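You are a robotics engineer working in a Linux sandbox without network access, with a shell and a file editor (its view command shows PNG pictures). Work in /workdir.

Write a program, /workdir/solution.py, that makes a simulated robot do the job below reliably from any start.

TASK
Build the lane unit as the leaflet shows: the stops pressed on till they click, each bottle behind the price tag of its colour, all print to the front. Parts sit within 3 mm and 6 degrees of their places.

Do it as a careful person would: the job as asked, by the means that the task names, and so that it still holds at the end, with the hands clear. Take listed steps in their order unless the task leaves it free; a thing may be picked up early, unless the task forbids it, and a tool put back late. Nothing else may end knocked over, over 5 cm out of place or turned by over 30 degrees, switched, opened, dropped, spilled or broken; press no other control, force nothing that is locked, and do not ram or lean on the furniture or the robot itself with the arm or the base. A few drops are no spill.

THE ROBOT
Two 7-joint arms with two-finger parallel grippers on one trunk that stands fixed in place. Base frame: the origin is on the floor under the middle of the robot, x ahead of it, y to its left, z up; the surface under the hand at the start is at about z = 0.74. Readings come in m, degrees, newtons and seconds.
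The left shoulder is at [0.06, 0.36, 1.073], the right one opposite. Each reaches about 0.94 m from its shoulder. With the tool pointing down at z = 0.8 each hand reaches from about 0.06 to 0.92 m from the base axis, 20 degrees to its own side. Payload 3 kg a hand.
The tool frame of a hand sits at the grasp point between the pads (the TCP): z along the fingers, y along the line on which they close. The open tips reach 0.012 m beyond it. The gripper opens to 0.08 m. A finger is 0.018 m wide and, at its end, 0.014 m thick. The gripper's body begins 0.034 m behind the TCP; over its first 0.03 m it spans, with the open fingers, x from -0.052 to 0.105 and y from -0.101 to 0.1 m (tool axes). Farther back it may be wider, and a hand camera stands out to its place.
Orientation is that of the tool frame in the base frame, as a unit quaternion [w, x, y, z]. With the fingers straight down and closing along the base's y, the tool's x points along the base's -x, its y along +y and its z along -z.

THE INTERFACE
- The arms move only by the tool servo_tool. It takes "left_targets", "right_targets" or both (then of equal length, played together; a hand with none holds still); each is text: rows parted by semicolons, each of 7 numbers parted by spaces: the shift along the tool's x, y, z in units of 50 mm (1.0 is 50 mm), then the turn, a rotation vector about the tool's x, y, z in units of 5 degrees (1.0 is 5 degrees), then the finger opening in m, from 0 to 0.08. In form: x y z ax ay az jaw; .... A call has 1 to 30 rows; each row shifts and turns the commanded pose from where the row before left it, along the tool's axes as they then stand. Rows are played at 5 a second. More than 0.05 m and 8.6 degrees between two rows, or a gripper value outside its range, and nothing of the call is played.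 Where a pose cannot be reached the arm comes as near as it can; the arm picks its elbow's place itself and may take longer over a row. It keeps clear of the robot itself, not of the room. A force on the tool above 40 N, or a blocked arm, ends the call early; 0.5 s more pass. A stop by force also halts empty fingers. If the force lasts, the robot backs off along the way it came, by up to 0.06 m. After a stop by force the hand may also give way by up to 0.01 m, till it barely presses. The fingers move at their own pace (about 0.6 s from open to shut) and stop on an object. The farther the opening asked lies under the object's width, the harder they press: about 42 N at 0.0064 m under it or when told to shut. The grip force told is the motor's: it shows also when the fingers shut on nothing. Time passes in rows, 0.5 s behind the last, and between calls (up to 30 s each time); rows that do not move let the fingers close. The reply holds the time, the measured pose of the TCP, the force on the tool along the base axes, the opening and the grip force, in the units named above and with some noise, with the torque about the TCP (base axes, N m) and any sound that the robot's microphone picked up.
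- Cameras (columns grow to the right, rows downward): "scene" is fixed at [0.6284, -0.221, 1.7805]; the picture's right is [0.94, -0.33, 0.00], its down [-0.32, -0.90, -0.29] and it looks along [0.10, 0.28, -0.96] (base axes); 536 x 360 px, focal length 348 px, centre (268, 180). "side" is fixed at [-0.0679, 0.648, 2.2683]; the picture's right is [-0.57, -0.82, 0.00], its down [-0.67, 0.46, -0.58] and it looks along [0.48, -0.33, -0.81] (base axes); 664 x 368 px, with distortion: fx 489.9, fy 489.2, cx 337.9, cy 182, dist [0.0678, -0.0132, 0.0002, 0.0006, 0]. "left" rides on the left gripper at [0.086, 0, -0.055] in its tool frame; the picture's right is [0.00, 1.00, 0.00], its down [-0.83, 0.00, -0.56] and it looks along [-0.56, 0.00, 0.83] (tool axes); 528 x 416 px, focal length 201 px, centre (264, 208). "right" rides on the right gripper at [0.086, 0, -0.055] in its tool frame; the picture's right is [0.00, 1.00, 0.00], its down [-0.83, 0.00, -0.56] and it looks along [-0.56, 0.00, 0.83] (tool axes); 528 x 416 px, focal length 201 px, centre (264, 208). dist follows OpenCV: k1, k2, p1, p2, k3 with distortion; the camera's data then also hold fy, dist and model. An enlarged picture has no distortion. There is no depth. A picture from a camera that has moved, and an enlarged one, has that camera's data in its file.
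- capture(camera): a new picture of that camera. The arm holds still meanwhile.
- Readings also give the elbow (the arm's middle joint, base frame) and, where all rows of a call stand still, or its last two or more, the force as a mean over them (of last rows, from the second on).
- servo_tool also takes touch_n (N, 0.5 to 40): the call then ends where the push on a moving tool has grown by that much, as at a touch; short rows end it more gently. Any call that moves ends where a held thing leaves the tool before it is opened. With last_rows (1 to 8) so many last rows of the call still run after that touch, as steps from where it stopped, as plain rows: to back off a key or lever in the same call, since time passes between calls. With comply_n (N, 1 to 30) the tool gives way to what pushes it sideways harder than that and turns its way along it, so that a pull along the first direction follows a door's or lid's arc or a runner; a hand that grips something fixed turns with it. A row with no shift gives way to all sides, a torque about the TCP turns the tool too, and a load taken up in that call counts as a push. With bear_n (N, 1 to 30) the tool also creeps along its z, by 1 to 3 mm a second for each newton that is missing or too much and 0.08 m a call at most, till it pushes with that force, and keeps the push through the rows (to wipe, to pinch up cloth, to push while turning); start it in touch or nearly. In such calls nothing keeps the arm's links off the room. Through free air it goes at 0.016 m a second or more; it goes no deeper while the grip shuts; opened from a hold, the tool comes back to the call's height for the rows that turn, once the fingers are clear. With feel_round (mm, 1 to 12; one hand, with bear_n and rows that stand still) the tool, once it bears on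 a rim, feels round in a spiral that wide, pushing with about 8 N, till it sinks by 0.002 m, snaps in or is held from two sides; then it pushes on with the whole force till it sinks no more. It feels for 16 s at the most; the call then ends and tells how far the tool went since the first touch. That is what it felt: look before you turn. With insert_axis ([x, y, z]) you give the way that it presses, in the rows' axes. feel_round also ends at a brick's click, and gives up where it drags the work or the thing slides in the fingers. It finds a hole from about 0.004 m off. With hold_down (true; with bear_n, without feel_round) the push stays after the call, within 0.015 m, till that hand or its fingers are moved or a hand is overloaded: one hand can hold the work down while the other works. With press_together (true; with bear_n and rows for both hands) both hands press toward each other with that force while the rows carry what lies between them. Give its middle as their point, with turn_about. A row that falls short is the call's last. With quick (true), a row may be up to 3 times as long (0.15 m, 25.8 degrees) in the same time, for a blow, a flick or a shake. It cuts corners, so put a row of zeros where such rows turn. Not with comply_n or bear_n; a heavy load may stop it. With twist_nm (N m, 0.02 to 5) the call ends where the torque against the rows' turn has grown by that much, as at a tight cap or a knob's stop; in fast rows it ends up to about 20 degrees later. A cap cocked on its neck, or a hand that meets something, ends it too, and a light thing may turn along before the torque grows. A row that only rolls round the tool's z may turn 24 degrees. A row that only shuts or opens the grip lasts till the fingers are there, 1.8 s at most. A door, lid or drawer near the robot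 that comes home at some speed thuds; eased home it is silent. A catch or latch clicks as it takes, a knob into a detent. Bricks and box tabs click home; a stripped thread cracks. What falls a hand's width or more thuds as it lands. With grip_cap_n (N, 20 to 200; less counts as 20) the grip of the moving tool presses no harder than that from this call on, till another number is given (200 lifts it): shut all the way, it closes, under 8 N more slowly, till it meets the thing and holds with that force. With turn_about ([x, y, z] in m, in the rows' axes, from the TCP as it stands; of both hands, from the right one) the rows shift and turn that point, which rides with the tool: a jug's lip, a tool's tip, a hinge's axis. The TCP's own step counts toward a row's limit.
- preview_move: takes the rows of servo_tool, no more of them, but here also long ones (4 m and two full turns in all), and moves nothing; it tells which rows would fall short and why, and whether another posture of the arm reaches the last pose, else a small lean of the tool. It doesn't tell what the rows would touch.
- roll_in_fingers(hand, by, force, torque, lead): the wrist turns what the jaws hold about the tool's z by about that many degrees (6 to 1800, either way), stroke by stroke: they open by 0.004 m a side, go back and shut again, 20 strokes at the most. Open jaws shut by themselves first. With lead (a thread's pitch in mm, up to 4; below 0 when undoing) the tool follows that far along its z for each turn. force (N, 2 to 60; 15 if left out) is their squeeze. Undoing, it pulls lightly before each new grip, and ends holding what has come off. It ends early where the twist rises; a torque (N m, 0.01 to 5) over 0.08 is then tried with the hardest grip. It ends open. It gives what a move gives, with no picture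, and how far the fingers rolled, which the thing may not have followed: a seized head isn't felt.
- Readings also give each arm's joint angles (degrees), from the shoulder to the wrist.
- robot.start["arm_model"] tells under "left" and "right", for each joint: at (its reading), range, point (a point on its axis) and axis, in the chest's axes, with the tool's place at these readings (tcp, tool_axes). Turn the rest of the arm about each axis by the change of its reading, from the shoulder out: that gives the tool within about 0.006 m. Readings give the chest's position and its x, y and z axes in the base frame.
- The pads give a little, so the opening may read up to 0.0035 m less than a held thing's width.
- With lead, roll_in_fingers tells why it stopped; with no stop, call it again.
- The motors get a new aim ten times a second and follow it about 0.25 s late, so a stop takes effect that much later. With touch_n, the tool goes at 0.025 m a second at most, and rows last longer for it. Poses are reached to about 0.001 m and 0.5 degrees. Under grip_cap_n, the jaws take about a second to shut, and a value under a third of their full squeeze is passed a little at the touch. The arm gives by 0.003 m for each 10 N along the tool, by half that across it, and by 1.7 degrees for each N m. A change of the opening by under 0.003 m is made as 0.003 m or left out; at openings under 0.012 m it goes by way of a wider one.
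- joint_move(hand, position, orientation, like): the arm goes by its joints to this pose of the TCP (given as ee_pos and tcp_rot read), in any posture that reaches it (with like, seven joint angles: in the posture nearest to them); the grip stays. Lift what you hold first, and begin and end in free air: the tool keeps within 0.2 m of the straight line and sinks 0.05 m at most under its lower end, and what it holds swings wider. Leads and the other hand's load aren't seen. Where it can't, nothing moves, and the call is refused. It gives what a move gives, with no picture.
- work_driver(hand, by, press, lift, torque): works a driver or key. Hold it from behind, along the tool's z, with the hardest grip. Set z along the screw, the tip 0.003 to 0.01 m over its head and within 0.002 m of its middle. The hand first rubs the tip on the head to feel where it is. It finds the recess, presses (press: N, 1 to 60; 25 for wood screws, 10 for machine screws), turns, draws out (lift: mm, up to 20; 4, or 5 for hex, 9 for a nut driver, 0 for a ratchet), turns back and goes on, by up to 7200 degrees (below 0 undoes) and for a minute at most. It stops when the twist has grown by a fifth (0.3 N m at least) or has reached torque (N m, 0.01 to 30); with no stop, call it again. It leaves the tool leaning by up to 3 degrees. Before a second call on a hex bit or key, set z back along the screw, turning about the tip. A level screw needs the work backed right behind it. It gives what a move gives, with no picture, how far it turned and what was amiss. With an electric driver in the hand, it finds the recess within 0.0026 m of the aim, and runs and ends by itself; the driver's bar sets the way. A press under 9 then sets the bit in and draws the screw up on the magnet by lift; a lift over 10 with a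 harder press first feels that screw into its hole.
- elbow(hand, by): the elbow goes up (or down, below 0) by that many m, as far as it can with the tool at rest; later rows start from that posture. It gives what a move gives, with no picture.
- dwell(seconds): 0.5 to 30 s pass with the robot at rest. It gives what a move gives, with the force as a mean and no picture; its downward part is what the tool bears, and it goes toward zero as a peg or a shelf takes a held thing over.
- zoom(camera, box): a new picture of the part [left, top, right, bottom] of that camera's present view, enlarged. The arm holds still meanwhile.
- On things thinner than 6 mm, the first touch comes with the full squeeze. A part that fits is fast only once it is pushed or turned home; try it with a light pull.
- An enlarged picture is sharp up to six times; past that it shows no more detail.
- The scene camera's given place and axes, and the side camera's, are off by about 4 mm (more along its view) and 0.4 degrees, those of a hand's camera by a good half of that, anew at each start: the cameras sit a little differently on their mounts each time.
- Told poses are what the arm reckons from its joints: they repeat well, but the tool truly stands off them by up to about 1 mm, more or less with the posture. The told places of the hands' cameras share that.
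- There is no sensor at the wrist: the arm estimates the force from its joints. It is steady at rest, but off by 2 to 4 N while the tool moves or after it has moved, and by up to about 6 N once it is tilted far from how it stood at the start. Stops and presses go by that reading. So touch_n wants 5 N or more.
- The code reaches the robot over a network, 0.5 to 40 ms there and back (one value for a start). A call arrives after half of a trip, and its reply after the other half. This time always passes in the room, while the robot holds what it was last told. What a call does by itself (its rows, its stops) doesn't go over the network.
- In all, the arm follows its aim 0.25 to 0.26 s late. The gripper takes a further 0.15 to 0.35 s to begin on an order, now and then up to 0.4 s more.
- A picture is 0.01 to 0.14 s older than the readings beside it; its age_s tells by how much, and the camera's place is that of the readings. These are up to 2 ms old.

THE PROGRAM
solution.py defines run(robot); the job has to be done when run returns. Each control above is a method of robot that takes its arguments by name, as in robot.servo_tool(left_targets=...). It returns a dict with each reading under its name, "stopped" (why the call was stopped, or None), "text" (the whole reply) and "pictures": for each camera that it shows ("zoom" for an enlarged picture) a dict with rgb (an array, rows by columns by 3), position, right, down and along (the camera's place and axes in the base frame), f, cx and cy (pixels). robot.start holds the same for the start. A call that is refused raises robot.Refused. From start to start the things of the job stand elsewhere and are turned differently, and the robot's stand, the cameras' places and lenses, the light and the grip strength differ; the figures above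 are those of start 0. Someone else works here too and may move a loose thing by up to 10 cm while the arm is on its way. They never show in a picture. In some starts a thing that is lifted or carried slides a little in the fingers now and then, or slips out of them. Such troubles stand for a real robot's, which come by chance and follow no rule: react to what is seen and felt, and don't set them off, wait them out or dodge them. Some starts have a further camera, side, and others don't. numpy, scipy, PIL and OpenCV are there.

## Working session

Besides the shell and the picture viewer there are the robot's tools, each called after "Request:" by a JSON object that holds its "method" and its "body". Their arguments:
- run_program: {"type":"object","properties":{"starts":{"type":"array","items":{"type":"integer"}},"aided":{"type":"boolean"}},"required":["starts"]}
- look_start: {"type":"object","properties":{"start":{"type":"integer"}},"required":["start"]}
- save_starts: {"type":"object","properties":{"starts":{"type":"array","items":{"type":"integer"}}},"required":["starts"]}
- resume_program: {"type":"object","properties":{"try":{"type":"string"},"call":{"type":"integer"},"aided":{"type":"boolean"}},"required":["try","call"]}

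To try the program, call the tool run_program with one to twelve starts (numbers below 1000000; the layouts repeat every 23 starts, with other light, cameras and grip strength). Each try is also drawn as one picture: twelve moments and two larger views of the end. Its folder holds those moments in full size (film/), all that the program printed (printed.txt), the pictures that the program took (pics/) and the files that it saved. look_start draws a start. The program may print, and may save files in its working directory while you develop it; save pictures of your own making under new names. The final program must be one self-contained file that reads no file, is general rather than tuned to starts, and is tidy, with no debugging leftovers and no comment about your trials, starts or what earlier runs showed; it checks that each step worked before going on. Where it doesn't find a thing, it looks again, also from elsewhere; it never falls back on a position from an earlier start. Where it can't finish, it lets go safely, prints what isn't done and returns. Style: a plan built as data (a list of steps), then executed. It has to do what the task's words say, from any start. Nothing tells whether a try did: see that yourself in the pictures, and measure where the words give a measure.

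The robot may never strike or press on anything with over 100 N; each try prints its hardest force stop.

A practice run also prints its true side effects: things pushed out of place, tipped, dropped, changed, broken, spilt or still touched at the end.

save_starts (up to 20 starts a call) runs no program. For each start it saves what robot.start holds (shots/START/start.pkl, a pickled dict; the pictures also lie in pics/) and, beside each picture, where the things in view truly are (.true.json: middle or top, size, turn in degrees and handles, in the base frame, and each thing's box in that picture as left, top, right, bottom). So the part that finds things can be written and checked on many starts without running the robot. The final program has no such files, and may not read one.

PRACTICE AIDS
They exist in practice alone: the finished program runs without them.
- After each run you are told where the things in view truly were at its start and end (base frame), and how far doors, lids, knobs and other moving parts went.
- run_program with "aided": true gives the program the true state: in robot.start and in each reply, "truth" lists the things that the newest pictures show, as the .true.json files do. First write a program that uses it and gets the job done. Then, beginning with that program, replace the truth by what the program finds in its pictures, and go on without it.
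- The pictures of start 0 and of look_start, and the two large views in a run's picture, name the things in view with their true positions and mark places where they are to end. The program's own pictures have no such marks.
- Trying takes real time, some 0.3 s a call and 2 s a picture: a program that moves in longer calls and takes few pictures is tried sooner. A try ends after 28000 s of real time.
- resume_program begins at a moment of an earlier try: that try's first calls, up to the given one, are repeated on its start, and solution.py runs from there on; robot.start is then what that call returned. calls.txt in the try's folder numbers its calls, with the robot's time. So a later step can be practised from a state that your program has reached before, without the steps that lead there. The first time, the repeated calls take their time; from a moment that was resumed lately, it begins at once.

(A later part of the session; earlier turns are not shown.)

```bash
cd /workdir; sed -n 105,203p src/b_parts.py; cat src/e_arm.py
```

```text
           twins=(X, Y, Z), rack=8, rim=8, play=(3, 0.2, 3, 0.5, 4, 1), label=(19, 10.5, 30))
FENCE = Kind(Shape([box(-2, 2, -90, 90, 0, 36, 0.5)]), (1, -2, 2),
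             (Grip(X, 4, [(0, 0, 28), (0, 0, 31), (0, 0, 34), (0, -79, 31), (0, 79, 31)]),
              Grip(X, 4, [(0, y, z) for y in (40, -40, 78, -78) for z in (27, 10)], spare=True),
              *(Grip(Z, 36, [(0, y, 18) for y in (45, -45, 0, 75, -75)], depth, True) for depth in (7, 11.5))),
             twins=(X, Y, Z), rack=12, rim=10)
BOARD = Kind(Shape([box(-2, 2, -90, 90, 0, 150, 0.5)], spacing=5), (0, -1, 0),
             (Grip(X, 4, [(0, y, 136) for y in (0, 20, -20, 40, -40, 60, -60, 76, -76)]),
              Grip(X, 4, [(0, y, z) for y in (76, -76) for z in (100, 60, 14)] + [(0, 0, 14)], spare=True)),
             twins=(X, Y, Z), rack=24, rim=16, label=(76, 126, 142))
BOTTLE = Kind(bottle_shape(), (0, 0, 0),
              tuple(Grip(axis, width, [(0, 0, z) for z in heights], depth, spare)
                    for axis, width in ((Y, 38), (X, 26))
                    for heights, depth, spare in (([90], 0, False), ([93], 7.5, False), ([93], 12.5, True),
                                                  ([70, 50, 30, 12], 4, True), ([70, 50, 30, 12], 9, True))),
              twins=(X, Y, Z), rim=60, play=(3, 0.5, 3, 2, 4, 6), label=(13, 25, 72), cap=82)

# Bounds on log lightness, log red/green and log blue/green, each against the table top.
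COLOURS = {
    "table": ((-0.7, 0.6), (-0.1, 0.1), (-0.2, 0.07)),
    "slate": ((-1.0, 0.45), (-0.24, 0.02), (0.15, 0.8)),
    "black": ((-9.0, -0.5), (-0.4, 0.1), (0.02, 0.8)),
    "white": ((-0.2, 9.0), (-0.15, 0.08), (0.06, 0.35)),
    "pale blue": ((-0.7, 9.0), (-0.55, -0.15), (0.08, 0.7)),
    "teal": ((-9.0, 0.3), (-9.0, -0.45), (-0.15, 9.0)),
    "green": ((-9.0, 0.5), (-9.0, -0.28), (-9.0, -0.28)),
    "yellow": ((-3.0, 9.0), (-0.08, 0.38), (-9.0, -0.48)),
    "orange": ((-3.0, 9.0), (0.36, 9.0), (-9.0, -0.3)),
}


@dataclass(eq=False)
class Thing:
    kind: Kind
    colour: str
    pose: np.ndarray = None      # None while it is not known where it is
    was: np.ndarray = None       # its last pose before it was lost
    seat: np.ndarray = None      # its pose on the base, once it is built in
    sunk: float = 0.0            # how much of its foot a rack hides
    faced: bool = False          # whether it is known which way round its print is

    @property
    def shape(self):
        return self.kind.shape

    @property
    def middle(self):
        return apply(self.pose, self.shape.middle)

    @property
    def corners(self):
        return apply(self.pose, self.shape.corners)

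    @property
    def loose(self):
        return bool(self.kind.grips) and self.seat is None and not self.sunk

    @property
    def resting(self):
        """Whether it stands in its rack or lies flat on the table."""
        height = self.corners[:, 2].min() - TABLE
        return angle(self.pose, levelled(self.pose)) < 0.5 and min(abs(height), abs(height - RACK_FLOOR)) < 0.5

    def lose(self):
        self.was = self.was if self.pose is None else self.pose
        self.pose, self.seat, self.sunk, self.faced = None, None, 0.0, False


def bodies(things):
    return [(thing.shape, thing.pose) for thing in things]


# ---------------------------------------------------------------- the hand, in the tool frame

@lru_cache(maxsize=None)
def hand_shape(opening):
    solids = [Solid([(-34, -18), (-34, 18), (-60, 22), (-60, -22)], -101, 101, axis=1),
              Solid([(-60, -22), (-60, 22), (-90, 32), (-110, 32), (-110, -32), (-90, -32)], -101, 101, axis=1),
              box(-52, -22, -22, 22, -86, -42), box(76, 108, -15, 15, -82, -47),
              Solid([(-100, 22), (-80, 22), (-62, 80), (-82, 90)], -10, 10, axis=1),
              Solid([(48 * np.cos(a), 48 * np.sin(a)) for a in np.arange(8) * np.pi / 4], -270, -110)]
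    for side in (-1, 1):
        for outline, half in (([(0, 12), (14, 12), (15, -6), (0, -6)], 9),
                              ([(0, -6), (15, -6), (26, -24), (26, -34), (0, -34)], 10.5)):
            solids.append(Solid([(side * (opening / 2 + y), z) for y, z in outline], -half, half, axis=0))
    return Shape(solids, spacing=4)


def finger_lines(opening):
    """Points on the edges of pads and palm, with their directions and the side that is lighter."""
    lines = [(np.array([17, -40, -35.04]), np.array([17, 40, -35.04]), 0 * Z, 16)]
    for side, (start, end, light) in product((-1, 1), (
            ((8.96, 9.49, -4), (8.96, 9.49, 8), Y), ((7.5, 3, 11.02), (7.5, 8.5, 11.02), Z),
            ((-8.75, 1.5, -5.23), (-8.75, 6.5, -5.23), -Z), ((-7, 8.02, -5.8), (7, 8.05, -5.8), Y))):
        mirror = np.array([1, side, 1])
        lines.append(((start + opening / 2 * Y) * mirror, (end + opening / 2 * Y) * mirror, light * mirror, 8))
    rows = [[*point, *unit(end - start), *light]
            for start, end, light, count in lines for point in np.linspace(start, end, count)]
    return np.split(np.array(rows), 3, axis=1)


# ---------------------------------------------------------------- one arm and its camera

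DOWN = turn(Y, 180)
MOUNT = shift(86, 0, -55) @ turn(Y, -34.22) @ turn(Z, 90)
WRIST, WRIST_OFFSET, UPPER_ARM, FOREARM, REACH = 207.0, 88.0, 327.0, 393.0, 715.0


class Trouble(Exception):
    """A step did not go as planned."""


class Blocked(Trouble):
    """A hand cannot get where it should."""


class Arm:
    def __init__(self, robot, name):
        self.robot, self.name, self.side = robot, name, 1 if name == "left" else -1
        model = robot.start["arm_model"][name]
        self.shoulder = 1000 * (np.array(robot.start["chest position"]) + model["point"][0])
        self.twists, self.easy_joints = np.add(model["range"][-1], (12, -12)), list(model["at"])
        self.load, self.grip, self.width = None, None, 0.0      # the held part, its pose in the tool frame, its width
        self.clicked = self.fell_short = False
        self.read(robot.start)
        self.jaw = round(self.opening)
        self.told_mount = inv(self.pose) @ camera_pose(robot.start["pictures"][name])
        self.told_mount[:3, :3] = MOUNT[:3, :3]
        self.mount, self.table_tone, self.other = MOUNT, None, None
        self.aside = shift(600, self.side * 450, 1030) @ DOWN

    def read(self, reply):
        w, x, y, z = reply[f"{self.name}_tcp_rot"]
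        self.pose = shift(1000 * np.array(reply[f"{self.name}_ee_pos"]))
        self.pose[:3, :3] = Rotation.from_quat([x, y, z, w]).as_matrix()
        self.opening, self.joints = 1000 * reply[f"{self.name}_opening"], reply[f"{self.name}_joint angles"]
        self.clicked |= any(sound in reply.get("text", "").partition("heard:")[2] for sound in ("snap", "click"))

    def call(self, control, **arguments):
        """Works a control and takes note of what both hands report."""
        reply = control(**arguments)
        self.read(reply)
        self.other.read(reply)
        for arm in (self, self.other):
            if arm.load:
                arm.load.pose = arm.pose @ arm.grip
                if arm.opening < 0.4 * arm.width or "left the tool" in (reply["stopped"] or ""):
                    arm.load.lose()
                    arm.load = None
                    raise Trouble("the part slipped out of the fingers")
        return reply

    @property
    def hand(self):
        return hand_shape(round(self.opening)), self.pose

    @property
    def height(self):
        """Of the hand's lowest point over the table."""
        return apply(self.pose, self.hand[0].corners)[:, 2].min() - TABLE

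    def at(self, pose):
        return distance(self.pose, pose) < 2 and angle(self.pose, pose) < 1

    @property
    def wound(self):
        """Whether the first and third joints have turned far against each other, toward their ends."""
        return max(abs(self.joints[0]), abs(self.joints[2])) > 80

    def swing(self, goal):
        """Goes to a pose by the joints, into an easy posture."""
        with suppress(self.robot.Refused):
            self.call(self.robot.joint_move, hand=self.name, position=list(goal[:3, 3] / 1000), like=self.easy_joints,
                      orientation=list(np.roll(Rotation.from_matrix(goal[:3, :3]).as_quat(), 1)))

    def wrist(self, poses):
        """Where the wrist is at these tool poses."""
        axis, inward = poses[..., :3, 2], self.shoulder - poses[..., :3, 3]
        return poses[..., :3, 3] - WRIST * axis + WRIST_OFFSET * unit(np.cross(np.cross(axis, inward), axis))

    def stretch(self, poses):
        return np.linalg.norm(self.wrist(poses) - self.shoulder, axis=-1)

    def wrist_angles(self, poses):
        """The last three joints' angles at these tool poses, with the elbow up."""
        ahead, stretch = unit(self.wrist(poses) - self.shoulder), self.stretch(poses)[..., None]
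        dip = np.arccos(np.clip((FOREARM ** 2 + stretch ** 2 - UPPER_ARM ** 2) / (2 * FOREARM * stretch), -1, 1))
        aside = unit(np.cross(Z, ahead))
        forearm = np.cos(dip) * ahead + np.sin(dip) * np.cross(aside, ahead)
        along_x, along_y, along_z = np.einsum("...ji,...j->i...", poses[..., :3, :3], -forearm)
        roll = np.arctan2(*(np.sum(poses[..., :3, 2] * way, axis=-1) for way in (aside, np.cross(aside, forearm))))
        twist = self.side * np.degrees(np.arctan2(along_y, along_x)) - self.twists.mean()
        return np.degrees(roll), np.degrees(np.arccos(-along_z)), (twist + 180) % 360 - 180 + self.twists.mean()

    def strain(self, poses):
        """A price for holding the tool so; infinite where the arm cannot."""
        (roll, bend, twist), stretch = self.wrist_angles(poses), self.stretch(poses)
        lean = np.degrees(np.arccos(np.clip(-poses[..., 2, 2], -1, 1)))
        price = (np.maximum(stretch - 660, 0) / 12) ** 2 + 3 * np.maximum(stretch - 710, 0) + (lean / 25) ** 2
        price += (np.maximum(np.abs(roll) - 70, 0) / 20) ** 2 + (np.maximum(25 - bend, 0) / 9) ** 2 + (twist / 70) ** 2
        possible = (stretch < REACH) & (stretch > 280) & (twist > self.twists[0]) & (twist < self.twists[1])
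        return np.where(possible & (lean < 110), price, np.inf)

    @staticmethod
    def rows(path, step, swing=8.0):
        poses = [path[0], *along(path, step, swing)]
        return np.array([[*T[:3, 3], *rotvec(T)] for T in inv(poses[:-1]) @ poses[1:]])

    def targets(self, rows):
        lines = (" ".join(f"{v:.5f}" for v in (*row[:3] / 50, *row[3:] / 5, self.jaw / 1000)) for row in rows)
        return {f"{self.name}_targets": ";".join(lines)}

    def can_follow(self, path):
        rows = self.rows([self.pose, *path[:-1:len(path) // 12 + 1], path[-1]], 300, 60)
        return "fall short" not in self.robot.preview_move(**self.targets(rows))["text"]

    def play(self, rows, **options):
        """Plays rows of shifts and turns; gives the reason if they were cut short."""
        for first in range(0, len(rows), 30):
            reply = self.call(self.robot.servo_tool, **self.targets(rows[first:first + 30]), **options)
            self.fell_short = "out of reach" in reply["text"]
            if reply["stopped"] or self.fell_short and first + 30 < len(rows):
                return reply["stopped"] or "it fell short"
        return None

    def follow(self, path, step=40.0):
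        stopped = self.play(self.rows([self.pose, *path], step))
        if stopped or distance(self.pose, path[-1]) > 15:
            raise Blocked(f"the {self.name} arm did not get there: {stopped or 'it fell short'}")

    def settle(self, goal, tolerance, error=None, tries=6, gain=0.6):
        """Corrects the tool's pose till the error is within the tolerance."""
        for _ in range(tries):
            if (error() if error else distance(self.pose, goal) + angle(self.pose, goal)) < tolerance:
                return
            self.follow([between(self.pose, goal, gain)], 15)

    def feel(self, goal, force, step=5.0):
        """Moves toward a pose till the tool meets this force; tells whether it did."""
        ahead = unit((goal - self.pose)[:3, 3])
        if self.play(self.rows([self.pose, goal], step), touch_n=force):
            return True
        held_up = (goal - self.pose)[:3, 3] @ ahead > 2.5 and not self.fell_short
        if held_up:
            self.play(self.rows([goal, self.pose], 15))
        return held_up

    def press(self, force):
        """Pushes straight down with this force and eases off."""
        self.feel(raised(self.pose, -0.9 * force), force, 2.5)

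    def set_jaw(self, opening):
        self.jaw = round(float(np.clip(opening, 0, 80)))
        self.play(np.zeros((1, 6)))

    def release(self, opening):
        self.load = None
        self.set_jaw(opening)

    def rest(self, seconds=0.5):
        self.call(self.robot.dwell, seconds=seconds)

    def snap(self, box=None):
        if box is None:
            return self.robot.capture(camera=self.name)["pictures"][self.name]
        return self.robot.zoom(camera=self.name, box=[int(v) for v in box])["pictures"]["zoom"]

    def calibrate(self):
        """Finds from the open fingers how the camera sits on the hand; tells whether that worked."""
        picture = Picture(self.snap((132, 180, 396, 388)), MOUNT)
        if calibrate(picture, self.opening) < 0.6:
            return False
        self.mount = picture.pose
        return True

    def look(self, points=None):
        """A picture from the hand, enlarged to hold just these points."""
        box, view = None, self.robot.start["pictures"][self.name]
        if points is not None:
            whole = Picture(view, self.pose @ self.mount)
            uv = np.clip(whole.pixels(points), 0, whole.size)
            size = whole.size * np.clip(1.1 * np.max(np.ptp(uv, axis=0) / whole.size), 1 / 6, 1)
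            corner = np.clip((uv.min(0) + uv.max(0) - size) / 2, 0, whole.size - size)
            box = (*corner, *corner + size)
        data = self.snap(box)
        self.pose = camera_pose(data) @ inv(self.told_mount)
        picture = Picture(data, self.pose @ self.mount, [self.hand, self.other.hand], self.table_tone)
        picture.tool = self.pose
        return picture


def viewing(target, azimuth, elevation, reach):
    """The tool pose from which its camera sees a point clear of the fingers; azimuth 0 looks ahead."""
    eye = target - reach * apply(turn(Z, azimuth) @ turn(Y, elevation), X)
    return shift(eye) @ turn(Z, azimuth) @ turn(Y, elevation - 65) @ DOWN @ shift(-MOUNT[:3, 3])
```

```bash
cd /workdir; cat src/g_cell.py
```

```text
# ---------------------------------------------------------------- handling

SIDES = ((10, 170), (50, 200), (-15, 300), (80, 120), (20, 420))      # azimuths and distances from the middle


def around(point, reach):
    return point + reach * np.vstack([np.eye(3), -np.eye(3)]) * [1, 1, 0.4]


@dataclass
class Entry:
    """How a held part stands to its place on the base."""
    arm: Arm
    base: Thing
    seat: np.ndarray
    slant: np.ndarray = field(default_factory=lambda: np.eye(4))

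    def tip(self, degrees, inset):
        """Makes a long part go in with the corner on the hand's side first, this far from the end of its slot."""
        side = np.sign(inv(self.arm.grip)[1, 3] + 10 * self.arm.side)
        corner = side * self.arm.load.shape.high[1] * Y
        self.slant = shift(-side * inset * Y) @ turn_about(corner, -side * degrees * X)

    def tool(self, height):
        return raised(self.base.pose @ self.seat, height) @ self.slant @ inv(self.arm.grip)

    def offsets(self):
        corners = self.arm.load.shape.corners
        return apply(inv(self.base.pose @ self.seat) @ self.arm.load.pose - self.slant, corners[corners[:, 2] < 1])

    def height(self):
        return self.offsets()[:, 2].max()

    def stray(self):
        return np.abs(self.offsets()[:, :2]).max()


class Cell:
    """Both arms at work on the scene."""

    def __init__(self, robot):
        self.arms = left, right = Arm(robot, "left"), Arm(robot, "right")
        left.other, right.other = right, left
        self.scene = Scene()
        self.planner = Planner(self.scene, self.arms)
        self.seen = set()        # the parts that have had a close look since the fingers last reached for one

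    def park(self, arm):
        """Moves a hand aside, by its joints if they are wound or allow no straight way."""
        try:
            if not arm.at(arm.aside):
                arm.follow(self.planner.way(arm, arm.aside))
            if not arm.wound:
                return
        except Blocked:
            arm.feel(self.planner.aloft(arm, arm.pose, max(arm.pose[2, 3], arm.aside[2, 3])), 15)
        if arm.pose[2, 3] > TABLE + 220:
            arm.swing(arm.aside)

    def go(self, arm, goal):
        """Moves a hand over everything on the table; if need be, the other one makes way and its own arm unwinds."""
        hindrances = [arm.other] * (not arm.other.load)
        hindrances.insert(0 if arm.wound else 1, arm)
        while not arm.at(goal):
            try:
                return arm.follow(self.planner.way(arm, goal))
            except Blocked:
                if not hindrances:
                    raise
                self.park(hindrances.pop(0))

    def go_to_work(self, arm, goal):
        """The same, with room left in the joints for the moves that follow."""
        if not arm.wound:
            self.go(arm, goal)
        if arm.wound:
            self.park(arm)
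            self.go(arm, goal)

    def look_from(self, arm, pose, points=None):
        """A list with the picture from there; empty if the hand cannot get there."""
        try:
            self.go(arm, pose)
        except Blocked:
            return []
        return [arm.look(points)]

    def overview(self, arm):
        """Calibrates an arm's camera over the table and takes its first picture."""
        arm.jaw = 80
        home = shift(680, arm.side * 235, TABLE + 310) @ DOWN
        for lean in (0, 20, -15):
            arm.follow([raised(arm.pose, max(0, home[2, 3] - arm.pose[2, 3])), home @ turn(Y, lean)])
            arm.set_jaw(80)
            if arm.calibrate():
                break
        picture = arm.look()
        spots = grid(200, 10) + [770, home[1, 3], TABLE]
        arm.table_tone = np.median(tones(picture.sample(picture.rgb, spots[picture.shows(spots)])), axis=0)
        picture.table_tone = arm.table_tone
        self.scene.find_top(picture)
        return picture

    def wide_views(self, azimuth, across):
        """A picture from each free hand, of its own side of the table."""
        return [picture for arm in self.arms if not arm.load for picture in self.look_from(
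            arm, viewing(np.array([760, arm.side * across, TABLE]), -arm.side * azimuth, 50, 400))]

    def close_views(self, target, reach, azimuths=(-50, 50, 0)):
        """Pictures of one place from several sides."""
        lookouts = filter(None, (self.planner.lookout(target, azimuth) for azimuth in azimuths))
        return [picture for arm, pose in lookouts for picture in self.look_from(arm, pose, around(target, reach))]

    def survey(self):
        pictures = [self.overview(arm) for arm in self.arms] + self.wide_views(55, 230)
        self.find_base(pictures)
        self.scene.find_leaflet(pictures)
        self.look_for(self.scene.parts, pictures)
        self.scene.note_racks()

    def look_for(self, things, pictures=(), least=0.0):
        """Finds these things in the pictures at hand, or else in new ones from other sides."""
        pictures = list(pictures)
        for side in (None, *SIDES):
            if side:
                pictures = pictures[-2:] + self.wide_views(*side)
            for thing in things:
                if pictures and (thing.pose is None or not thing.faced and thing.was is None):
                    if self.scene.find(thing, pictures) < least:
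                        thing.pose = None
            if all(thing.pose is not None and (thing.faced or thing.was is not None) for thing in things):
                return

    def find_base(self, pictures=()):
        self.scene.base.lose()
        self.look_for([self.scene.base], pictures, 0.4)
        if self.scene.base.pose is None:
            raise Trouble("the base is nowhere to be seen")

    def find_again(self, thing, place):
        """Looks for a lost part where it was and then all over the table, till a close look bears it out."""
        scene, pictures = self.scene, []
        hints = near_places(place) if thing.was is not None and distance(thing.was, place) < 120 else []
        for count, side in enumerate(SIDES if thing.was is None else (None, *SIDES)):
            if side is None:
                pictures = self.close_views(np.append(thing.was[:2, 3], TABLE + 20), 170)
            else:
                pictures = pictures[-2:] + self.wide_views(*side)
            share = scene.find(thing, pictures, hints) if pictures else 0.0
            if share and (side or share < 0.65 or not (thing.resting and thing.faced)):
                close = self.close_views(thing.middle, thing.shape.extent + 30, (20, -70, 70))
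                share = scene.find(thing, close, hints) if close else share
            if share > 0.5 - 0.025 * count:
                return self.seen.add(thing)
            thing.pose = None
        raise Trouble("the part is nowhere to be seen")

    def goal(self, kind, seat):
        return Stand(self.scene.base.pose @ seat, (20, 12) if kind is BOARD else (8, 5))

    def watch(self, move, tool):
        target = self.scene.base.pose[:3, 3] * 0.4 + move.end.pose[:3, 3] * 0.6 + 25 * Z
        return self.planner.post(move.arm.other, target, tool, move.grasp.width + 8)

    def reach_for(self, thing, move):
        """Brings a hand over a part and looks; gives the move made to fit, or None if the part is not as expected."""
        scene, arm, tool, before = self.scene, move.arm, move.start.tool(move.grasp.pose), thing.pose
        post = self.watch(move, move.end.pose @ move.grasp.pose) if move.final else arm.other.aside
        self.go(arm.other, post if arm.side * (tool - post)[1, 3] > 280 else arm.other.aside)
        arm.jaw = move.start.rooms[move.grasp][1]
        above = shift(45 * approach(tool)) @ tool
        above = self.planner.aloft(arm, above, max(above[2, 3], TABLE + 130))
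        back = shift(-70 * tool[:3, 2] * [1, 1, 0]) @ above
        if tool[2, 2] < -0.8 or arm.strain(back) == np.inf or gap(hand_shape(arm.jaw), back, scene.obstacles()) < 15:
            back = above
        self.go_to_work(arm, back)
        near = [part for part in scene.known(thing) if part.loose and distance(part.pose, before) < 200] + [thing]
        near, pictures = [part for part in near if part not in self.seen], [arm.look()]
        self.seen.update(near)
        for part in near:
            (scene.check if part is thing else scene.glance)(part, pictures)
        if any(part.pose is None for part in near):
            return None
        if distance(thing.pose, before) > 10 or angle(thing.pose, before) > 15:
            return None
        self.go(arm, above)
        ends = [None if move.passed else move.end]
        fitted = next(self.planner.moves(thing, ends, self.planner.source(thing)["starts"], [arm], [move.grasp]), None)
        return fitted and replace(move, start=fitted.start)

    def close_on(self, arm, thing, grasp, tool, side):
        """Comes to a grasp from this side and shuts the fingers; backs off if they do not hold the part."""
        before, opening, arm.clicked = shift(45 * side) @ tool, arm.jaw, False
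        arm.follow([before], 15)
        arm.settle(before, 1.5)
        met = arm.feel(tool @ shift(0, 0, 3 * grasp.shallow), 7)
        if not met or grasp.shallow and distance(arm.pose, tool) < 4:
            if not grasp.shallow:
                arm.settle(tool, 0.7, tries=3)
            arm.set_jaw(0)
            if max(grasp.width - 4, 2) < arm.opening < grasp.width + 2.5:
                arm.load, arm.grip, arm.width = thing, inv(grasp.pose), grasp.width
                return
            arm.set_jaw(opening)
        arm.follow([before], 15)
        raise Blocked("the fingers do not get hold of the part")

    def take(self, thing, move, seat):
        """Grasps a part and lifts it; a stop that has fallen onto its post is pressed on there."""
        arm, tool = move.arm, move.start.tool(move.grasp.pose)
        arm.jaw = opening = move.start.rooms[move.grasp][1]
        self.close_on(arm, thing, move.grasp, tool, approach(tool))
        if thing.kind is STOP and move.final and distance(thing.pose, move.end.pose) < 4:
            if self.press_on(arm, Entry(arm, self.scene.base, seat)):
                thing.seat = seat
                return self.let_go(move)
        thing.sunk = 0.0
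        lifted = raised(arm.pose, 20 + max(thing.kind.rack, 0 if thing.resting else thing.kind.rim, -arm.height))
        if arm.feel(lifted, 18) and arm.feel(lifted, 12):
            arm.release(opening)
            thing.lose()
            raise Blocked("the part is stuck")

    def balance(self, arm, board, opening):
        """The board stands free only if it is let go quite upright, so the fingers right it till it stays."""
        seat, place = board.seat, arm.pose
        for _ in range(8):
            arm.release(arm.width + 3)
            arm.rest(2)
            arm.set_jaw(opening)
            arm.rest()
            pictures, freedoms = self.look_at_base(arm, board)
            if not freedoms or self.scene.sits(board, pictures) or board.pose is None:
                return
            fault, back = inv(self.scene.base.pose @ seat) @ board.pose, self.scene.base.pose[:3, 0]
            board.seat = seat
            if np.abs(fault[:3, 3]).max() > 3 or angle(fault, np.eye(4)) > 5:
                return
            place = shift(-0.7 * np.sign(fault[0, 2]) * back) @ place
            arm.settle(place, 0.2, lambda: abs((arm.pose - place)[:3, 3] @ back), gain=1.0)
            arm.set_jaw(0)
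        arm.set_jaw(opening)

    def let_go(self, move):
        arm, opening = move.arm, move.end.rooms[move.grasp][1]
        if arm.load.kind is BOARD and move.final:
            self.balance(arm, arm.load, opening)
        else:
            arm.release(opening)
        clear = shift(25 * approach(arm.pose)) @ arm.pose
        arm.follow([clear, self.planner.aloft(arm, clear, arm.pose[2, 3] + 70)], 15)

    def set_down(self, thing, move):
        arm, tool = move.arm, move.end.pose @ move.grasp.pose
        self.go(arm, raised(tool, 30))
        arm.feel(raised(tool, -5), 7)
        self.let_go(move)
        thing.pose = laid_flat(thing.shape, thing.pose)

    def drag(self, thing, move):
        """Bears on a part with the finger tips and draws it along; it has to be looked for afterwards."""
        arm, tool = move.arm, move.start.tool(move.grasp.pose)
        arm.jaw, others = 0, self.scene.obstacles(thing)
        arm.follow([raised(tool, 15)], 15)
        if arm.feel(raised(tool, -20), 6):
            legs = round(distance(move.start.pose, move.end.pose) / 15)
            leg = shift((move.end.pose - move.start.pose)[:3, 3] / legs)
            for _ in range(legs):
                rows = np.vstack([np.zeros((2, 6)), arm.rows([arm.pose, leg @ arm.pose], 5)])
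                if (gap(hand_shape(0), leg @ arm.pose, others) < 1.5
                        or arm.play(rows, bear_n=6, insert_axis=list(-arm.pose[2, :3]))):
                    break
        thing.pose = shift(0.7 * (arm.pose - tool)[:3, 3] * [1, 1, 0]) @ thing.pose
        thing.lose()
        arm.follow([self.planner.aloft(arm, arm.pose, arm.pose[2, 3] + 70)], 15)

    def hand_over(self, thing, move):
        giver, taker, grasp = move.arm, move.arm.other, move.passed
        self.go(giver, move.end.pose @ move.grasp.pose)
        taker.jaw = grasp.width + 14
        self.go_to_work(taker, thing.pose @ grasp.pose @ shift(0, 0, -90))
        giver.rest()
        self.scene.in_hand(thing, [arm.look(around(thing.middle, thing.shape.extent + 20)) for arm in (giver, taker)])
        giver.grip, tool = inv(giver.pose) @ thing.pose, thing.pose @ grasp.pose
        if angle(tool, taker.pose) < 30 and hands_part(thing.kind, Grasp(inv(giver.grip), giver.width), grasp, 3):
            self.close_on(taker, thing, grasp, tool, -tool[:3, 2])
            giver.release(giver.width + 14)
            giver.follow([giver.pose @ shift(0, 0, -90)], 15)
            self.go(giver, giver.aside)

    def look_at_base(self, arm, thing):
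        """A picture from each hand of a part at the base, and the freedoms of the base and the cameras in them."""
        under = np.vstack([thing.corners * [1, 1, 0] + [dx, dy, TABLE] for dx, dy in product((-55, 55), repeat=2)])
        pictures = [arm.look(np.vstack([thing.corners, under])),
                    arm.other.look(np.vstack([thing.corners, self.scene.base.corners]))]
        if arm.load:
            thing.pose = arm.pose @ arm.grip
        return pictures, self.scene.register(pictures)

    def measure(self, arm):
        """Finds how the held part and the base stand to each other; tells whether the base is still there."""
        arm.rest()
        pictures, freedoms = self.look_at_base(arm, arm.load)
        if freedoms:
            self.scene.in_hand(arm.load, pictures, freedoms)
            arm.grip = inv(arm.pose) @ arm.load.pose
        return bool(freedoms)

    def build_in(self, thing, move, seat):
        """Lines a held part up with its place and lowers it home; leaves off if the grasp no longer suits."""
        arm, rim, entry = move.arm, thing.kind.rim, Entry(move.arm, self.scene.base, seat)
        post = self.watch(move, entry.tool(0))
        for attempt in range(5):
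            if thing.kind is BOARD:
                entry.tip(6, 4)
            if not attempt:
                self.go_to_work(arm, entry.tool(rim + 35))
                self.go(arm.other, post)
                if arm.feel(entry.tool(rim + 10), 8):
                    arm.follow([raised(arm.pose, 8)])
            if not self.measure(arm):
                arm.follow([self.planner.aloft(arm, arm.pose, arm.pose[2, 3] + 90)], 15)
                return self.find_base()
            if distance(inv(arm.grip), move.grasp.pose) > 5 or angle(inv(arm.grip), move.grasp.pose) > 5:
                return arm.follow([raised(arm.pose, 20)], 15)
            near = entry.stray() < 2.5
            arm.follow([entry.tool(max(entry.height(), rim + 6))], 15)
            if arm.feel(entry.tool(rim + 3), 8) or not near:
                continue
            arm.settle(entry.tool(rim + 3), 0.3, entry.stray, 8)
            if self.lower(arm, entry):
                thing.seat = seat
                return self.let_go(move)
            arm.feel(raised(arm.pose, rim + 10 - entry.offsets()[:, 2].min()), 18)
        raise Blocked("the part does not go into its place")

    def lower(self, arm, entry):
        """Lowers a part that is lined up, and presses a stop on; tells whether it went home."""
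        kind = arm.load.kind
        arm.feel(entry.tool(-5), 6)
        smooth = entry.height() < 2.5
        if entry.height() > 5:
            arm.play(np.zeros((5, 6)), bear_n=8, feel_round=3, insert_axis=list(-arm.pose[2, :3]))
            arm.follow([entry.tool(entry.height())], 15)
            arm.feel(entry.tool(-5), 6)
        if kind is BOARD:
            return entry.height() < 5 and self.level(arm, entry)
        if kind is STOP:
            return self.press_on(arm, entry)
        return smooth or entry.height() < 6 and self.measure(arm) and entry.height() < 2.5

    @staticmethod
    def press_on(arm, entry):
        """Presses a stop on till it clicks; one that stays silent is fast only if it bears a light pull."""
        for force in (26, 33):
            if entry.height() < 7 and not arm.clicked:
                arm.press(force)
        pressed = arm.pose
        if arm.clicked or entry.height() > 4 or not arm.feel(raised(pressed, 8), 8):
            return arm.clicked
        arm.follow([pressed], 15)
        return True

    def level(self, arm, entry):
        """Draws the board's first corner to the end of the slot and lets the other one down after it."""
        for degrees, inset, height in ((2.6, -1, 10), (0, -1, 9), (0, 0, -5)):
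            entry.tip(degrees, inset)
            if arm.feel(entry.tool(height), 7) and height > 0:
                return False
        if entry.height() > 5 or not self.measure(arm) or entry.height() > 2.5:
            return False
        arm.settle(entry.tool(entry.height()), 0.8, tries=3)
        return True

    def confirm(self, arm, thing):
        """Looks whether a part that was just let go sits in its place; a stop has shown that by its click."""
        if thing.kind is not STOP:
            pictures, freedoms = self.look_at_base(arm, thing)
            if freedoms and not self.scene.sits(thing, pictures):
                raise Trouble("the part does not sit in its place")

    def install(self, thing, seat):
        """Brings a part to its place on the base, by as many grasps as that takes."""
        for _ in range(10):
            for other in self.scene.parts:
                if other is not thing and other.pose is None and other.was is not None:
                    with suppress(Trouble):
                        self.find_again(other, self.scene.base.pose @ seat)
            if thing.pose is None:
                self.find_again(thing, self.scene.base.pose @ seat)
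            goal, held = self.goal(thing.kind, seat), any(arm.load is thing for arm in self.arms)
            move = self.planner.route(thing, goal)
            if thing.kind is not STOP and not held and in_place(thing, goal.pose, UPRIGHT if move else SLOT_LEAN):
                thing.seat = seat
                return
            if move is None:
                if not held:
                    self.make_room(thing)
                    thing.lose()
                raise Trouble("no grasp suits the part")
            try:
                self.carry_out(thing, move, seat)
            except Blocked:
                self.planner.spurned.append((thing, move.arm, move.grasp))
                raise
            if thing.seat is not None:
                return self.confirm(move.arm, thing)
        raise Trouble("the part cannot be brought to its place")

    def make_room(self, thing):
        """Sets aside a loose neighbour that may keep the fingers from a part."""
        for other in self.scene.known(thing):
            if other.loose and clearance(other.shape, other.pose, bodies([thing]), 40) < 40:
                move = self.planner.anywhere(other, self.planner.source(other))
                if move:
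                    return self.carry_out(other, move, None)

    def carry_out(self, thing, move, seat):
        if move.start:
            move = self.reach_for(thing, move)
            if move is None:
                return
            self.seen.clear()
            if not move.grasp.width:
                return self.drag(thing, move)
            self.take(thing, move, seat)
        if thing.seat is not None:
            return
        if move.final:
            self.build_in(thing, move, seat)
        elif move.passed:
            self.hand_over(thing, move)
        else:
            self.set_down(thing, move)

    def inspect(self, lean):
        """Looks the unit over from both sides; parts that are out of place become loose again."""
        scene = self.scene
        pictures = self.close_views(scene.base.middle + 65 * Z, 190, (-45, 45))
        if pictures and scene.register(pictures):
            for part in scene.parts:
                if part.seat is not None and part.kind is not STOP:
                    scene.sits(part, pictures, lean)

    def back_off(self, keep=None):
        """Lifts the hands clear after a trouble and puts a held part on the table, unless it is to be kept."""
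        for arm in self.arms:
            if arm.pose[2, 3] < TABLE + 110:
                arm.feel(self.planner.aloft(arm, arm.pose, arm.pose[2, 3] + 60 - min(arm.height, 0)), 15)
            move = arm.load not in (None, keep) and self.planner.anywhere(arm.load, self.planner.source(arm.load))
            if move:
                self.set_down(arm.load, move)

    def withdraw(self):
        for arm in self.arms:
            self.go(arm, arm.aside)
```

```bash
cd /workdir; cat src/h_steps.py; cat dev/offline.py; cat /tmp/t2.py; cat /tmp/v.py; cat dev/hooks.py; cat dev/sum
```

```text
# ---------------------------------------------------------------- the job

@dataclass(eq=False)
class Step:
    stage: int               # the leaflet's picture; steps of one stage may come in any order
    name: str
    kind: Kind
    colour: str
    seat: np.ndarray         # the part's pose on the base
    price: float = 0.0       # a higher one lets other steps of the stage go first


def make_plan():
    lanes = list(zip(LANES, LANES.values(), ("green", "yellow", "orange")))
    return [*(Step(2, f"{lane} stop", STOP, "black", shift(8.6, y, FLOOR)) for lane, y, _ in lanes),
            *(Step(3, f"{slot} divider", DIVIDER, "white", shift(13.2, y, FLOOR)) for slot, y in SLOTS.items()),
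            *(Step(4, f"{colour} tag", TAG, colour, shift(-67, y, FLOOR), 10 * (y == 0)) for _, y, colour in lanes),
            Step(5, "front fence", FENCE, "pale blue", shift(-41, 0, FLOOR)),
            *(Step(6, f"{colour} bottle", BOTTLE, colour, shift(-21, y, FLOOR), 10 * (y == 0))
              for _, y, colour in lanes),
            Step(7, "back board", BOARD, "teal", shift(67.5, 0, FLOOR))]


def undone(cell, plan):
    return [step for step in plan if not any(part.seat is step.seat for part in cell.scene.parts)]


def next_up(cell, steps, failures):
    """Of the steps of the earliest stage, the one to do now, with the part for it. Strayed parts go first."""
    options = []
    for step, part in product(steps, [arm.load for arm in cell.arms if arm.load] or cell.scene.parts):
        if step.stage == steps[0].stage and (part.kind, part.colour) == (step.kind, step.colour) and part.seat is None:
            goal = cell.goal(step.kind, step.seat)
            move = part.pose is not None and cell.planner.direct(part, goal)
            price = (move.price if move else 200) + step.price
            if part.was is not None:
                price += min(distance(part.was, goal.pose), 120) - 1000
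            options.append((price + 100 * failures[step] + 400 * failures[part], step, part))
    return min(options, key=lambda option: option[0])[1:]


def execute(cell, plan):
    """Works through the plan till a last look finds every part in its place, or a step keeps failing."""
    failures = Counter()
    for lean in (UPRIGHT, UPRIGHT, SLOT_LEAN):
        while steps := undone(cell, plan):
            if cell.scene.base.pose is None:
                cell.find_base()
            step, part = next_up(cell, steps, failures)
            try:
                cell.install(part, step.seat)
            except Trouble as trouble:
                print(f"{step.name}: {trouble}")
                failures.update([step, part])
                if failures[step] > 7:
                    return
                with suppress(Trouble):
                    cell.back_off(keep=part if failures[step] % 2 or part.kind is BOARD else None)
                if any(arm.load not in (None, part) for arm in cell.arms):
                    return
        cell.inspect(lean)
        if not undone(cell, plan):
            return


def run(robot):
    cell, plan = Cell(robot), make_plan()
    for action in (lambda: (cell.survey(), execute(cell, plan)), cell.back_off, cell.withdraw):
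        try:
            action()
        except (Trouble, robot.Refused) as trouble:
            print(trouble)
    left = [step.name for step in undone(cell, plan)]
    print(f"Not done: {', '.join(left)}." if left else "The lane unit is built.")
import sys,pickle,time,json; sys.path.insert(0,'/workdir/dev')
from prog import *
import prog
a=np.radians(34.22)
MOUNT=shift(86,0,-55); MOUNT[:3,:3]=np.array([[0,1,0],[-np.cos(a),0,-np.sin(a)],[-np.sin(a),0,np.cos(a)]]).T
def draw(p,things,S=2,col=(255,0,255),gamma=0.8,rot=True):
    im=cv2.resize(np.clip(255*(p.rgb/255)**gamma,0,255).astype(np.uint8),None,fx=S,fy=S,interpolation=cv2.INTER_CUBIC)
    for t in things:
        if t.pose is None: continue
        P,n,T,sp=outline(p,t,t.pose,[o for o in things if o is not t and o.pose is not None])
        if not len(P): continue
        for q,d,l in zip(P,T,sp):
            u=p.pixels(np.array([q-d*l*.25,q+d*l*.25]))*S-.5
            cv2.line(im,tuple((u[0]*16).astype(int)),tuple((u[1]*16).astype(int)),col,1,cv2.LINE_AA,4)
    return im[::-1,::-1] if rot else im
def sheet(ims,cols,out='/tmp/m.png'):
    h=max(i.shape[0] for i in ims); w=max(i.shape[1] for i in ims)
    ims=[np.pad(i,((0,h-i.shape[0]),(0,w-i.shape[1]),(0,0))) for i in ims]
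    while len(ims)%cols: ims.append(ims[0]*0)
    cv2.imwrite(out,np.ascontiguousarray(np.vstack([np.hstack(ims[i:i+cols]) for i in range(0,len(ims),cols)])[...,::-1]))
NAMES={BASE:'base',STOP:'stop',DIVIDER:'divider',TAG:'tag',FENCE:'fence',BOARD:'board',BOTTLE:'bottle',LEAFLET:'leaflet'}
def yaw_of(T): return np.degrees(np.arctan2(-T[0,1],T[1,1]))
def err(t,truth):
    if t.pose is None: return 'NONE'
    c=[x for x in truth if NAMES[t.kind] in x['name']]
    if not c: return f'{t.pose[:3,3].round(0)} yaw {yaw_of(t.pose):.1f}'
    x=min(c,key=lambda x:np.linalg.norm(np.array(x['centre'])*1000-t.middle))
    d=t.middle-np.array(x['centre'])*1000; dy=(yaw_of(t.pose)-x['yaw']-90+180)%360-180
    return f"{d.round(1)} "+(f"dyaw {dy:.1f}" if not x['tilt'] else f"lying up={t.pose[2,2]:.0f}")

import glob as _g
from PIL import Image as _I
def load(path):
    """scene, pictures, thing from a snapshot"""
    d=pickle.load(open(path,'rb')); folder=path.rsplit('/',1)[0]
    S=Scene(); al=[S.base,S.leaflet]+S.parts; S.top=np.array([d['top'].min(0),d['top'].max(0)],float)
    for t,v in zip(al,d['things']): t.pose,t.seat,t.sunk,t.faced,t.was=(*v,None)[:5]
    S.racks={al[k]:Thing(al[k].kind.holder,'table',T) for k,T in d.get('racks',{}).items()}
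    pics=[]
    for p in d['pics']:
        calls=[int(l.split()[0]) for l in open(folder+'/calls.txt') if l.split()[-1] in ('zoom','capture')]
        files=sorted((x for x in _g.glob(folder+'/pics/*.png') if '/000_' not in x),key=lambda x:int(x.rsplit('/',1)[1].split('_')[0]))
        f=files[calls.index(p['n'])-len(calls)]
        j=json.load(open(f[:-4]+'.json')); j['rgb']=np.array(_I.open(f).convert('RGB'))
        q=Picture(j,p['pose'],[(hand_shape(o),T) for o,T in p['hands']],p['tone']); q.tool=p['tool']; pics.append(q)
    return S,pics,None if d['thing'] is None else al[d['thing']]
def f_(v,n=1): return '('+' '.join(f'{x:.{n}f}' for x in np.ravel(v))+')'
def p_(T): return 'None' if T is None else f_(T[:3,3])+f_(rotvec(T))
import sys; sys.path.insert(0,'/workdir/dev')
from offline import *
for path in sys.argv[1:]:
    S,pics,t=load(path); t0=time.time()
    sh=S.find(t,pics); print(path.split('/',1)[1],NAMES[t.kind],round(sh,2),p_(t.pose),'' if t.pose is None else f_(t.middle,0),f'{time.time()-t0:.0f}s',flush=True)
import sys; sys.path.insert(0,'/workdir/dev')
from offline import *
ims=[]
for path in sys.argv[1:]:
    S,pics,t=load(path)
    ims+=[draw(p,S.known(),1) for p in pics]
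sheet(ims,min(len(ims),3 if len(ims)%3==0 else 2 if len(ims)<=4 else 4))


# ================= dev hooks
import time as _time, traceback as _tb, pickle as _pk
_LOG=[None]; _T0=_time.time(); _N=[0]; _CELL=[None]
_NAMES={BASE:'base',STOP:'stop',DIVIDER:'divider',TAG:'tag',FENCE:'fence',BOARD:'board',BOTTLE:'bottle',LEAFLET:'leaflet'}
def log(*a):
    if _LOG[0] is None: _LOG[0]=open('log.txt','w')
    print(f'[{_N[0]}]',*a,file=_LOG[0],flush=True)
def _f(v,n=1): return '('+' '.join(f'{x:.{n}f}' for x in np.ravel(v))+')'
def _p(T): return 'None' if T is None else _f(T[:3,3])+_f(rotvec(T))
class _Robot:
    def __init__(s,r): s._r=r; s.start=r.start; s.Refused=r.Refused; s.truth={}
    def __getattr__(s,n):
        def f(**k):
            _N[0]+=1
            r=getattr(s._r,n)(**k)
            if 'truth' in r: s.truth=r['truth']
            if n=='servo_tool':
                h='left' if 'left_targets' in k else 'right'
                ex=[l for l in r['text'].split('\n') if l and not l.split(':')[0].endswith(('ee_pos','tcp_rot','force','torque','opening','angles','elbow','position','axes','time',"tool's z of"))]
                opt={a:b for a,b in k.items() if not a.endswith('targets') and a!='insert_axis'}
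                log('   ',h[0],f"t={r['time']}",k[h+'_targets'].count(';')+1,opt or '',_f(np.array(r[h+'_ee_pos'])*1000),'F',_f(r[h+'_ft_force']),'op',round(r[h+'_opening']*1000,1),'j',_f(r[h+'_joint angles'][:3],0),' | '.join(x.split('; the commanded')[0].replace('the force on the tool changed by as much as was asked','TOUCH') for x in ex))
            if n=='joint_move': log('joint_move',k['hand'],_f(r[k['hand']+'_joint angles'],0),r['stopped'])
            if n=='preview_move' and 'fall short' in r['text']: log('preview',r['text'][:170])
            return r
        return f
def _draw(p,things):
    im=np.clip(255*(p.rgb/255)**0.75,0,255).astype(np.uint8); im=cv2.resize(im,None,fx=1.5,fy=1.5,interpolation=cv2.INTER_CUBIC)
    for t in things:
        P,n,T,sp=outline(p,t,t.pose,[o for o in things if o is not t])
        for q,d,l in zip(P,T,sp):
            u=p.pixels(np.array([q-d*l*.2,q+d*l*.2]))*1.5-.5
            cv2.line(im,tuple((u[0]*16).astype(int)),tuple((u[1]*16).astype(int)),(255,0,255),1,cv2.LINE_AA,4)
    return im[::-1,::-1]
def _save(tag,pics):
    ims=[_draw(p,_CELL[0].scene.known()) for p in pics]
    cv2.imwrite(f'o{_N[0]:03d}_{tag}.jpg',np.ascontiguousarray(np.hstack(ims)[...,::-1]),[1,88])
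def _wrap(cls,name,after=None,before=None):
    o=getattr(cls,name)
    def f(self,*a,**k):
        c=before(self,*a,**k) if before else None
        r=o(self,*a,**k)
        if after: after(self,r,c,*a,**k)
        return r
    setattr(cls,name,f)
def _nm(t): return _NAMES[t.kind]+'/'+t.colour
def _scene(S):
    al=[S.base,S.leaflet]+S.parts
    return dict(things=[(t.pose,t.seat,t.sunk,t.faced,t.was) for t in al],top=S.top,racks={al.index(t):r.pose for t,r in S.racks.items()})
def _snap(S,pics):
    return _scene(S)|dict(pics=[dict(n=p.n,pose=p.pose,tool=p.tool,tone=p.table_tone,hands=p.hs) for p in pics])
def _dump(tag,S,pics,thing=None):
    d=_snap(S,pics); d['thing']=None if thing is None else ([S.base,S.leaflet]+S.parts).index(thing)
    _pk.dump(d,open(f's{_N[0]:03d}_{tag}.pkl','wb'))
def _lk(s,r,c,*a): r.n=_N[0]; r.hs=[(round(x.opening),x.pose) for x in (s,s.other)]
_wrap(Arm,'look',_lk)
_wrap(Arm,'calibrate',lambda s,r,c:log('calib',s.name,r,_p(inv(MOUNT)@s.mount)))
_wrap(Cell,'__init__',lambda s,r,c,*a:_CELL.__setitem__(0,s))
def _sup(S,t,pics):
    if t.pose is None: return 'LOST'
    m,l=support(pics,t,S.known(t)); a,b=edge_support(pics,t,S.known(t)); return f'sup {m/max(l,1):.2f} e {a/max(b,1):.2f} len {l/t.shape.extent:.1f}'
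def _tru(t):
    tr=_CELL[0].arms[0].robot.truth
    c=[x for x in (tr.get('things',[]) if isinstance(tr,dict) else tr) if _NAMES[t.kind] in x['name']]
    if not c or t.pose is None: return ''
    x=min(c,key=lambda x:np.linalg.norm(np.array(x['centre'])*1000-t.middle))
    return f"TRUTH d{_f(t.middle-np.array(x['centre'])*1000)} yaw {x.get('yaw')} tilt {x.get('tilt')}"
def _fi(s,r,c,t,p,h=()):
    log('find',_nm(t),_sup(s,t,p),_p(t.pose),'' if t.faced else 'UNFACED','' if t.pose is None or t.resting else 'ODD',f'{_time.time()-c:.0f}s',_tru(t) if t.was is not None else '')
    if t.was is not None and p: _save('find',p)
_wrap(Scene,"find",_fi,lambda s,t,p,h=():(_dump('find',s,p,t),_time.time())[1])
_wrap(Scene,'find_leaflet',lambda s,r,c,p:log('leaflet',_p(s.leaflet.pose)))
_wrap(Cell,'look_for',lambda s,r,c,t,p=(),l=0:_save('survey',p) if len(t)>3 and p else None)
_wrap(Scene,'check',lambda s,r,c,t,p:(log('check',_nm(t),_sup(s,t,p),'moved',_p(None if t.pose is None else inv(c)@t.pose),_tru(t)),_save('check',p)),lambda s,t,p:(_dump('check',s,p,t),t.pose)[1])
_wrap(Scene,'glance',lambda s,r,c,t,p:t.pose is None and (log('glance LOST',_nm(t)),_save('glance',p)),lambda s,t,p:_dump('glance'+str(s.parts.index(t)),s,p,t))
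_wrap(Scene,'register',lambda s,r,c,p:log('register',bool(r),_sup(s,s.base,p),_p(s.base.pose),[_f(f.change,2) for f in (r or [])[1:]][1:],_tru(s.base)),lambda s,p:_dump('reg',s,p,next((a.load for a in _CELL[0].arms if a.load),None)))
_wrap(Scene,'in_hand',lambda s,r,c,t,p,f=():(log('in_hand',_nm(t),_sup(s,t,p),'slid',_p(inv(p[0].tool)@t.pose@inv(c)@p[0].tool),'on base',_p(inv(s.base.pose)@t.pose),'' if t.faced else 'UNFACED'),_save('hand',p)),lambda s,t,p,f=():(f or _dump('hand',s,p,t),t.pose)[1])
_wrap(Scene,'sits',lambda s,r,c,t,p,l=0:(log('sits',_nm(t),r,c,'->',_sup(s,t,p) if not r else '',_p(None if t.pose is None else inv(s.base.pose)@t.pose),_tru(t)),r or _save('sits',p)),lambda s,t,p,l=0:(_dump('sits'+str(s.parts.index(t)),s,p,t),s.known(),_sup(s,t,p))[2])
def _ds(m):
    if m is None: return 'NONE'
    g=m.grasp.pose; q=lambda S:'-' if S is None else f"lean{np.degrees(np.arccos(min(1,-S.tool(g)[2,2]))):.0f} r{m.arm.stretch(S.tool(g)):.0f} q{_f(m.arm.wrist_angles(S.tool(g)),0)}"+(f' askew{S.askew}' if S.askew else '')
    return f"{m.arm.name} {m.price:.0f} {_f(g[:3,3],0)} w{m.grasp.width} {q(m.start)} -> {q(m.end)} "+('final' if m.final else f'PASS {_f(m.passed.pose[:3,3],0)} w{m.passed.width}' if m.passed else 'via' if m.grasp.width else 'DRAG '+_f((m.end.pose-m.start.pose)[:2,3],0))
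_wrap(Planner,'route',lambda s,r,c,t,g:log('ROUTE',_nm(t),_ds(r),f'{_time.time()-c:.0f}s'),lambda *a:_time.time())
_wrap(Arm,'swing',lambda s,r,c,g:log('SWING',s.name,c,_f(s.joints,0)),lambda s,g:_f(s.joints,0)+_p(s.pose))
def _fl(s,r,c,*a,**k):
    S=_CELL[0].scene
    if s.load and S.base.pose is not None: log('  felt',r,'part on base',_p(inv(S.base.pose)@s.load.pose),'from',c)
_wrap(Arm,'feel',_fl,lambda s,*a,**k:_p(inv(_CELL[0].scene.base.pose)@s.load.pose) if s.load and _CELL[0].scene.base.pose is not None else None)
_PLAN=[None]
def _state():
    c=_CELL[0]; S=c.scene; al=[S.base,S.leaflet]+S.parts; st=c.arms[0].robot.start
    st={k:st[k] for k in ('arm_model','chest position')}|dict(pictures={a.name:{k:(v if k!='rgb' else np.shape(v)) for k,v in st['pictures'][a.name].items()} for a in c.arms})
    return _scene(S)|dict(start=st,n=_N[0],
      arms=[dict(mount=a.mount,told_mount=a.told_mount,table_tone=a.table_tone,jaw=a.jaw,grip=a.grip,width=a.width,load=a.load and al.index(a.load)) for a in c.arms])
def _restore(c,plan,d):
    S=c.scene; al=[S.base,S.leaflet]+S.parts; S.top=np.array([d['top'].min(0),d['top'].max(0)],float)
    S.racks={al[k]:Thing(al[k].kind.holder,'table',T) for k,T in d['racks'].items()}
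    for t,v in zip(al,d['things']):
        t.pose,t.seat,t.sunk,t.faced,t.was=v
        if t.seat is not None: t.seat=next(s.seat for s in plan if np.allclose(s.seat,t.seat))
    for a,v in zip(c.arms,d['arms']):
        a.__dict__.update(v); a.load=a.load and al[a.load]
    _N[0]=d['n']
_mp=make_plan
def make_plan():
    _PLAN[0]=_mp(); return _PLAN[0]
_do=Cell.install
def _install(cell,thing,seat):
    _pk.dump(_state(),open(f'state{_N[0]:03d}.pkl','wb'))
    log('=====',next(s.name for s in _PLAN[0] if s.seat is seat),f'{_time.time()-_T0:.0f}s')
    try: return _do(cell,thing,seat)
    except Trouble as e:
        log('TROUBLE',e); raise
Cell.install=_install
_STATE=None
_sv=Cell.survey
def _survey(s):
    if _STATE is None: return _sv(s)
    _restore(s,_PLAN[0],_STATE)
Cell.survey=_survey
_run=run
def run(robot):
    r=_Robot(robot)
    if _STATE:
        r.start=dict(r.start)|_STATE['start']
        for v in r.start['pictures'].values(): v['rgb']=np.zeros(v['rgb'],np.uint8)
    try: _run(r)
    except Exception:
        log(_tb.format_exc()); print(_tb.format_exc()[-700:])
    log('END',f'{_time.time()-_T0:.0f}s')
#!/bin/bash
# sum PREFIX: troubles and endings of the runs
for d in /workdir/runs/$1*; do
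  echo "## $(basename $d) $(tail -1 $d/log.txt) $(grep -o 't=[0-9]*' $d/log.txt | tail -1) :: $(tail -1 $d/printed.txt | cut -c1-150)"
  awk '/=====/{s=$3" "$4" "$5} /TROUBLE|Traceback|Error/{print "   ",s,"|",$0} /feel_round/{n++} END{if(n)print "    feel_round x" n}' $d/log.txt | cut -c1-150
done
```

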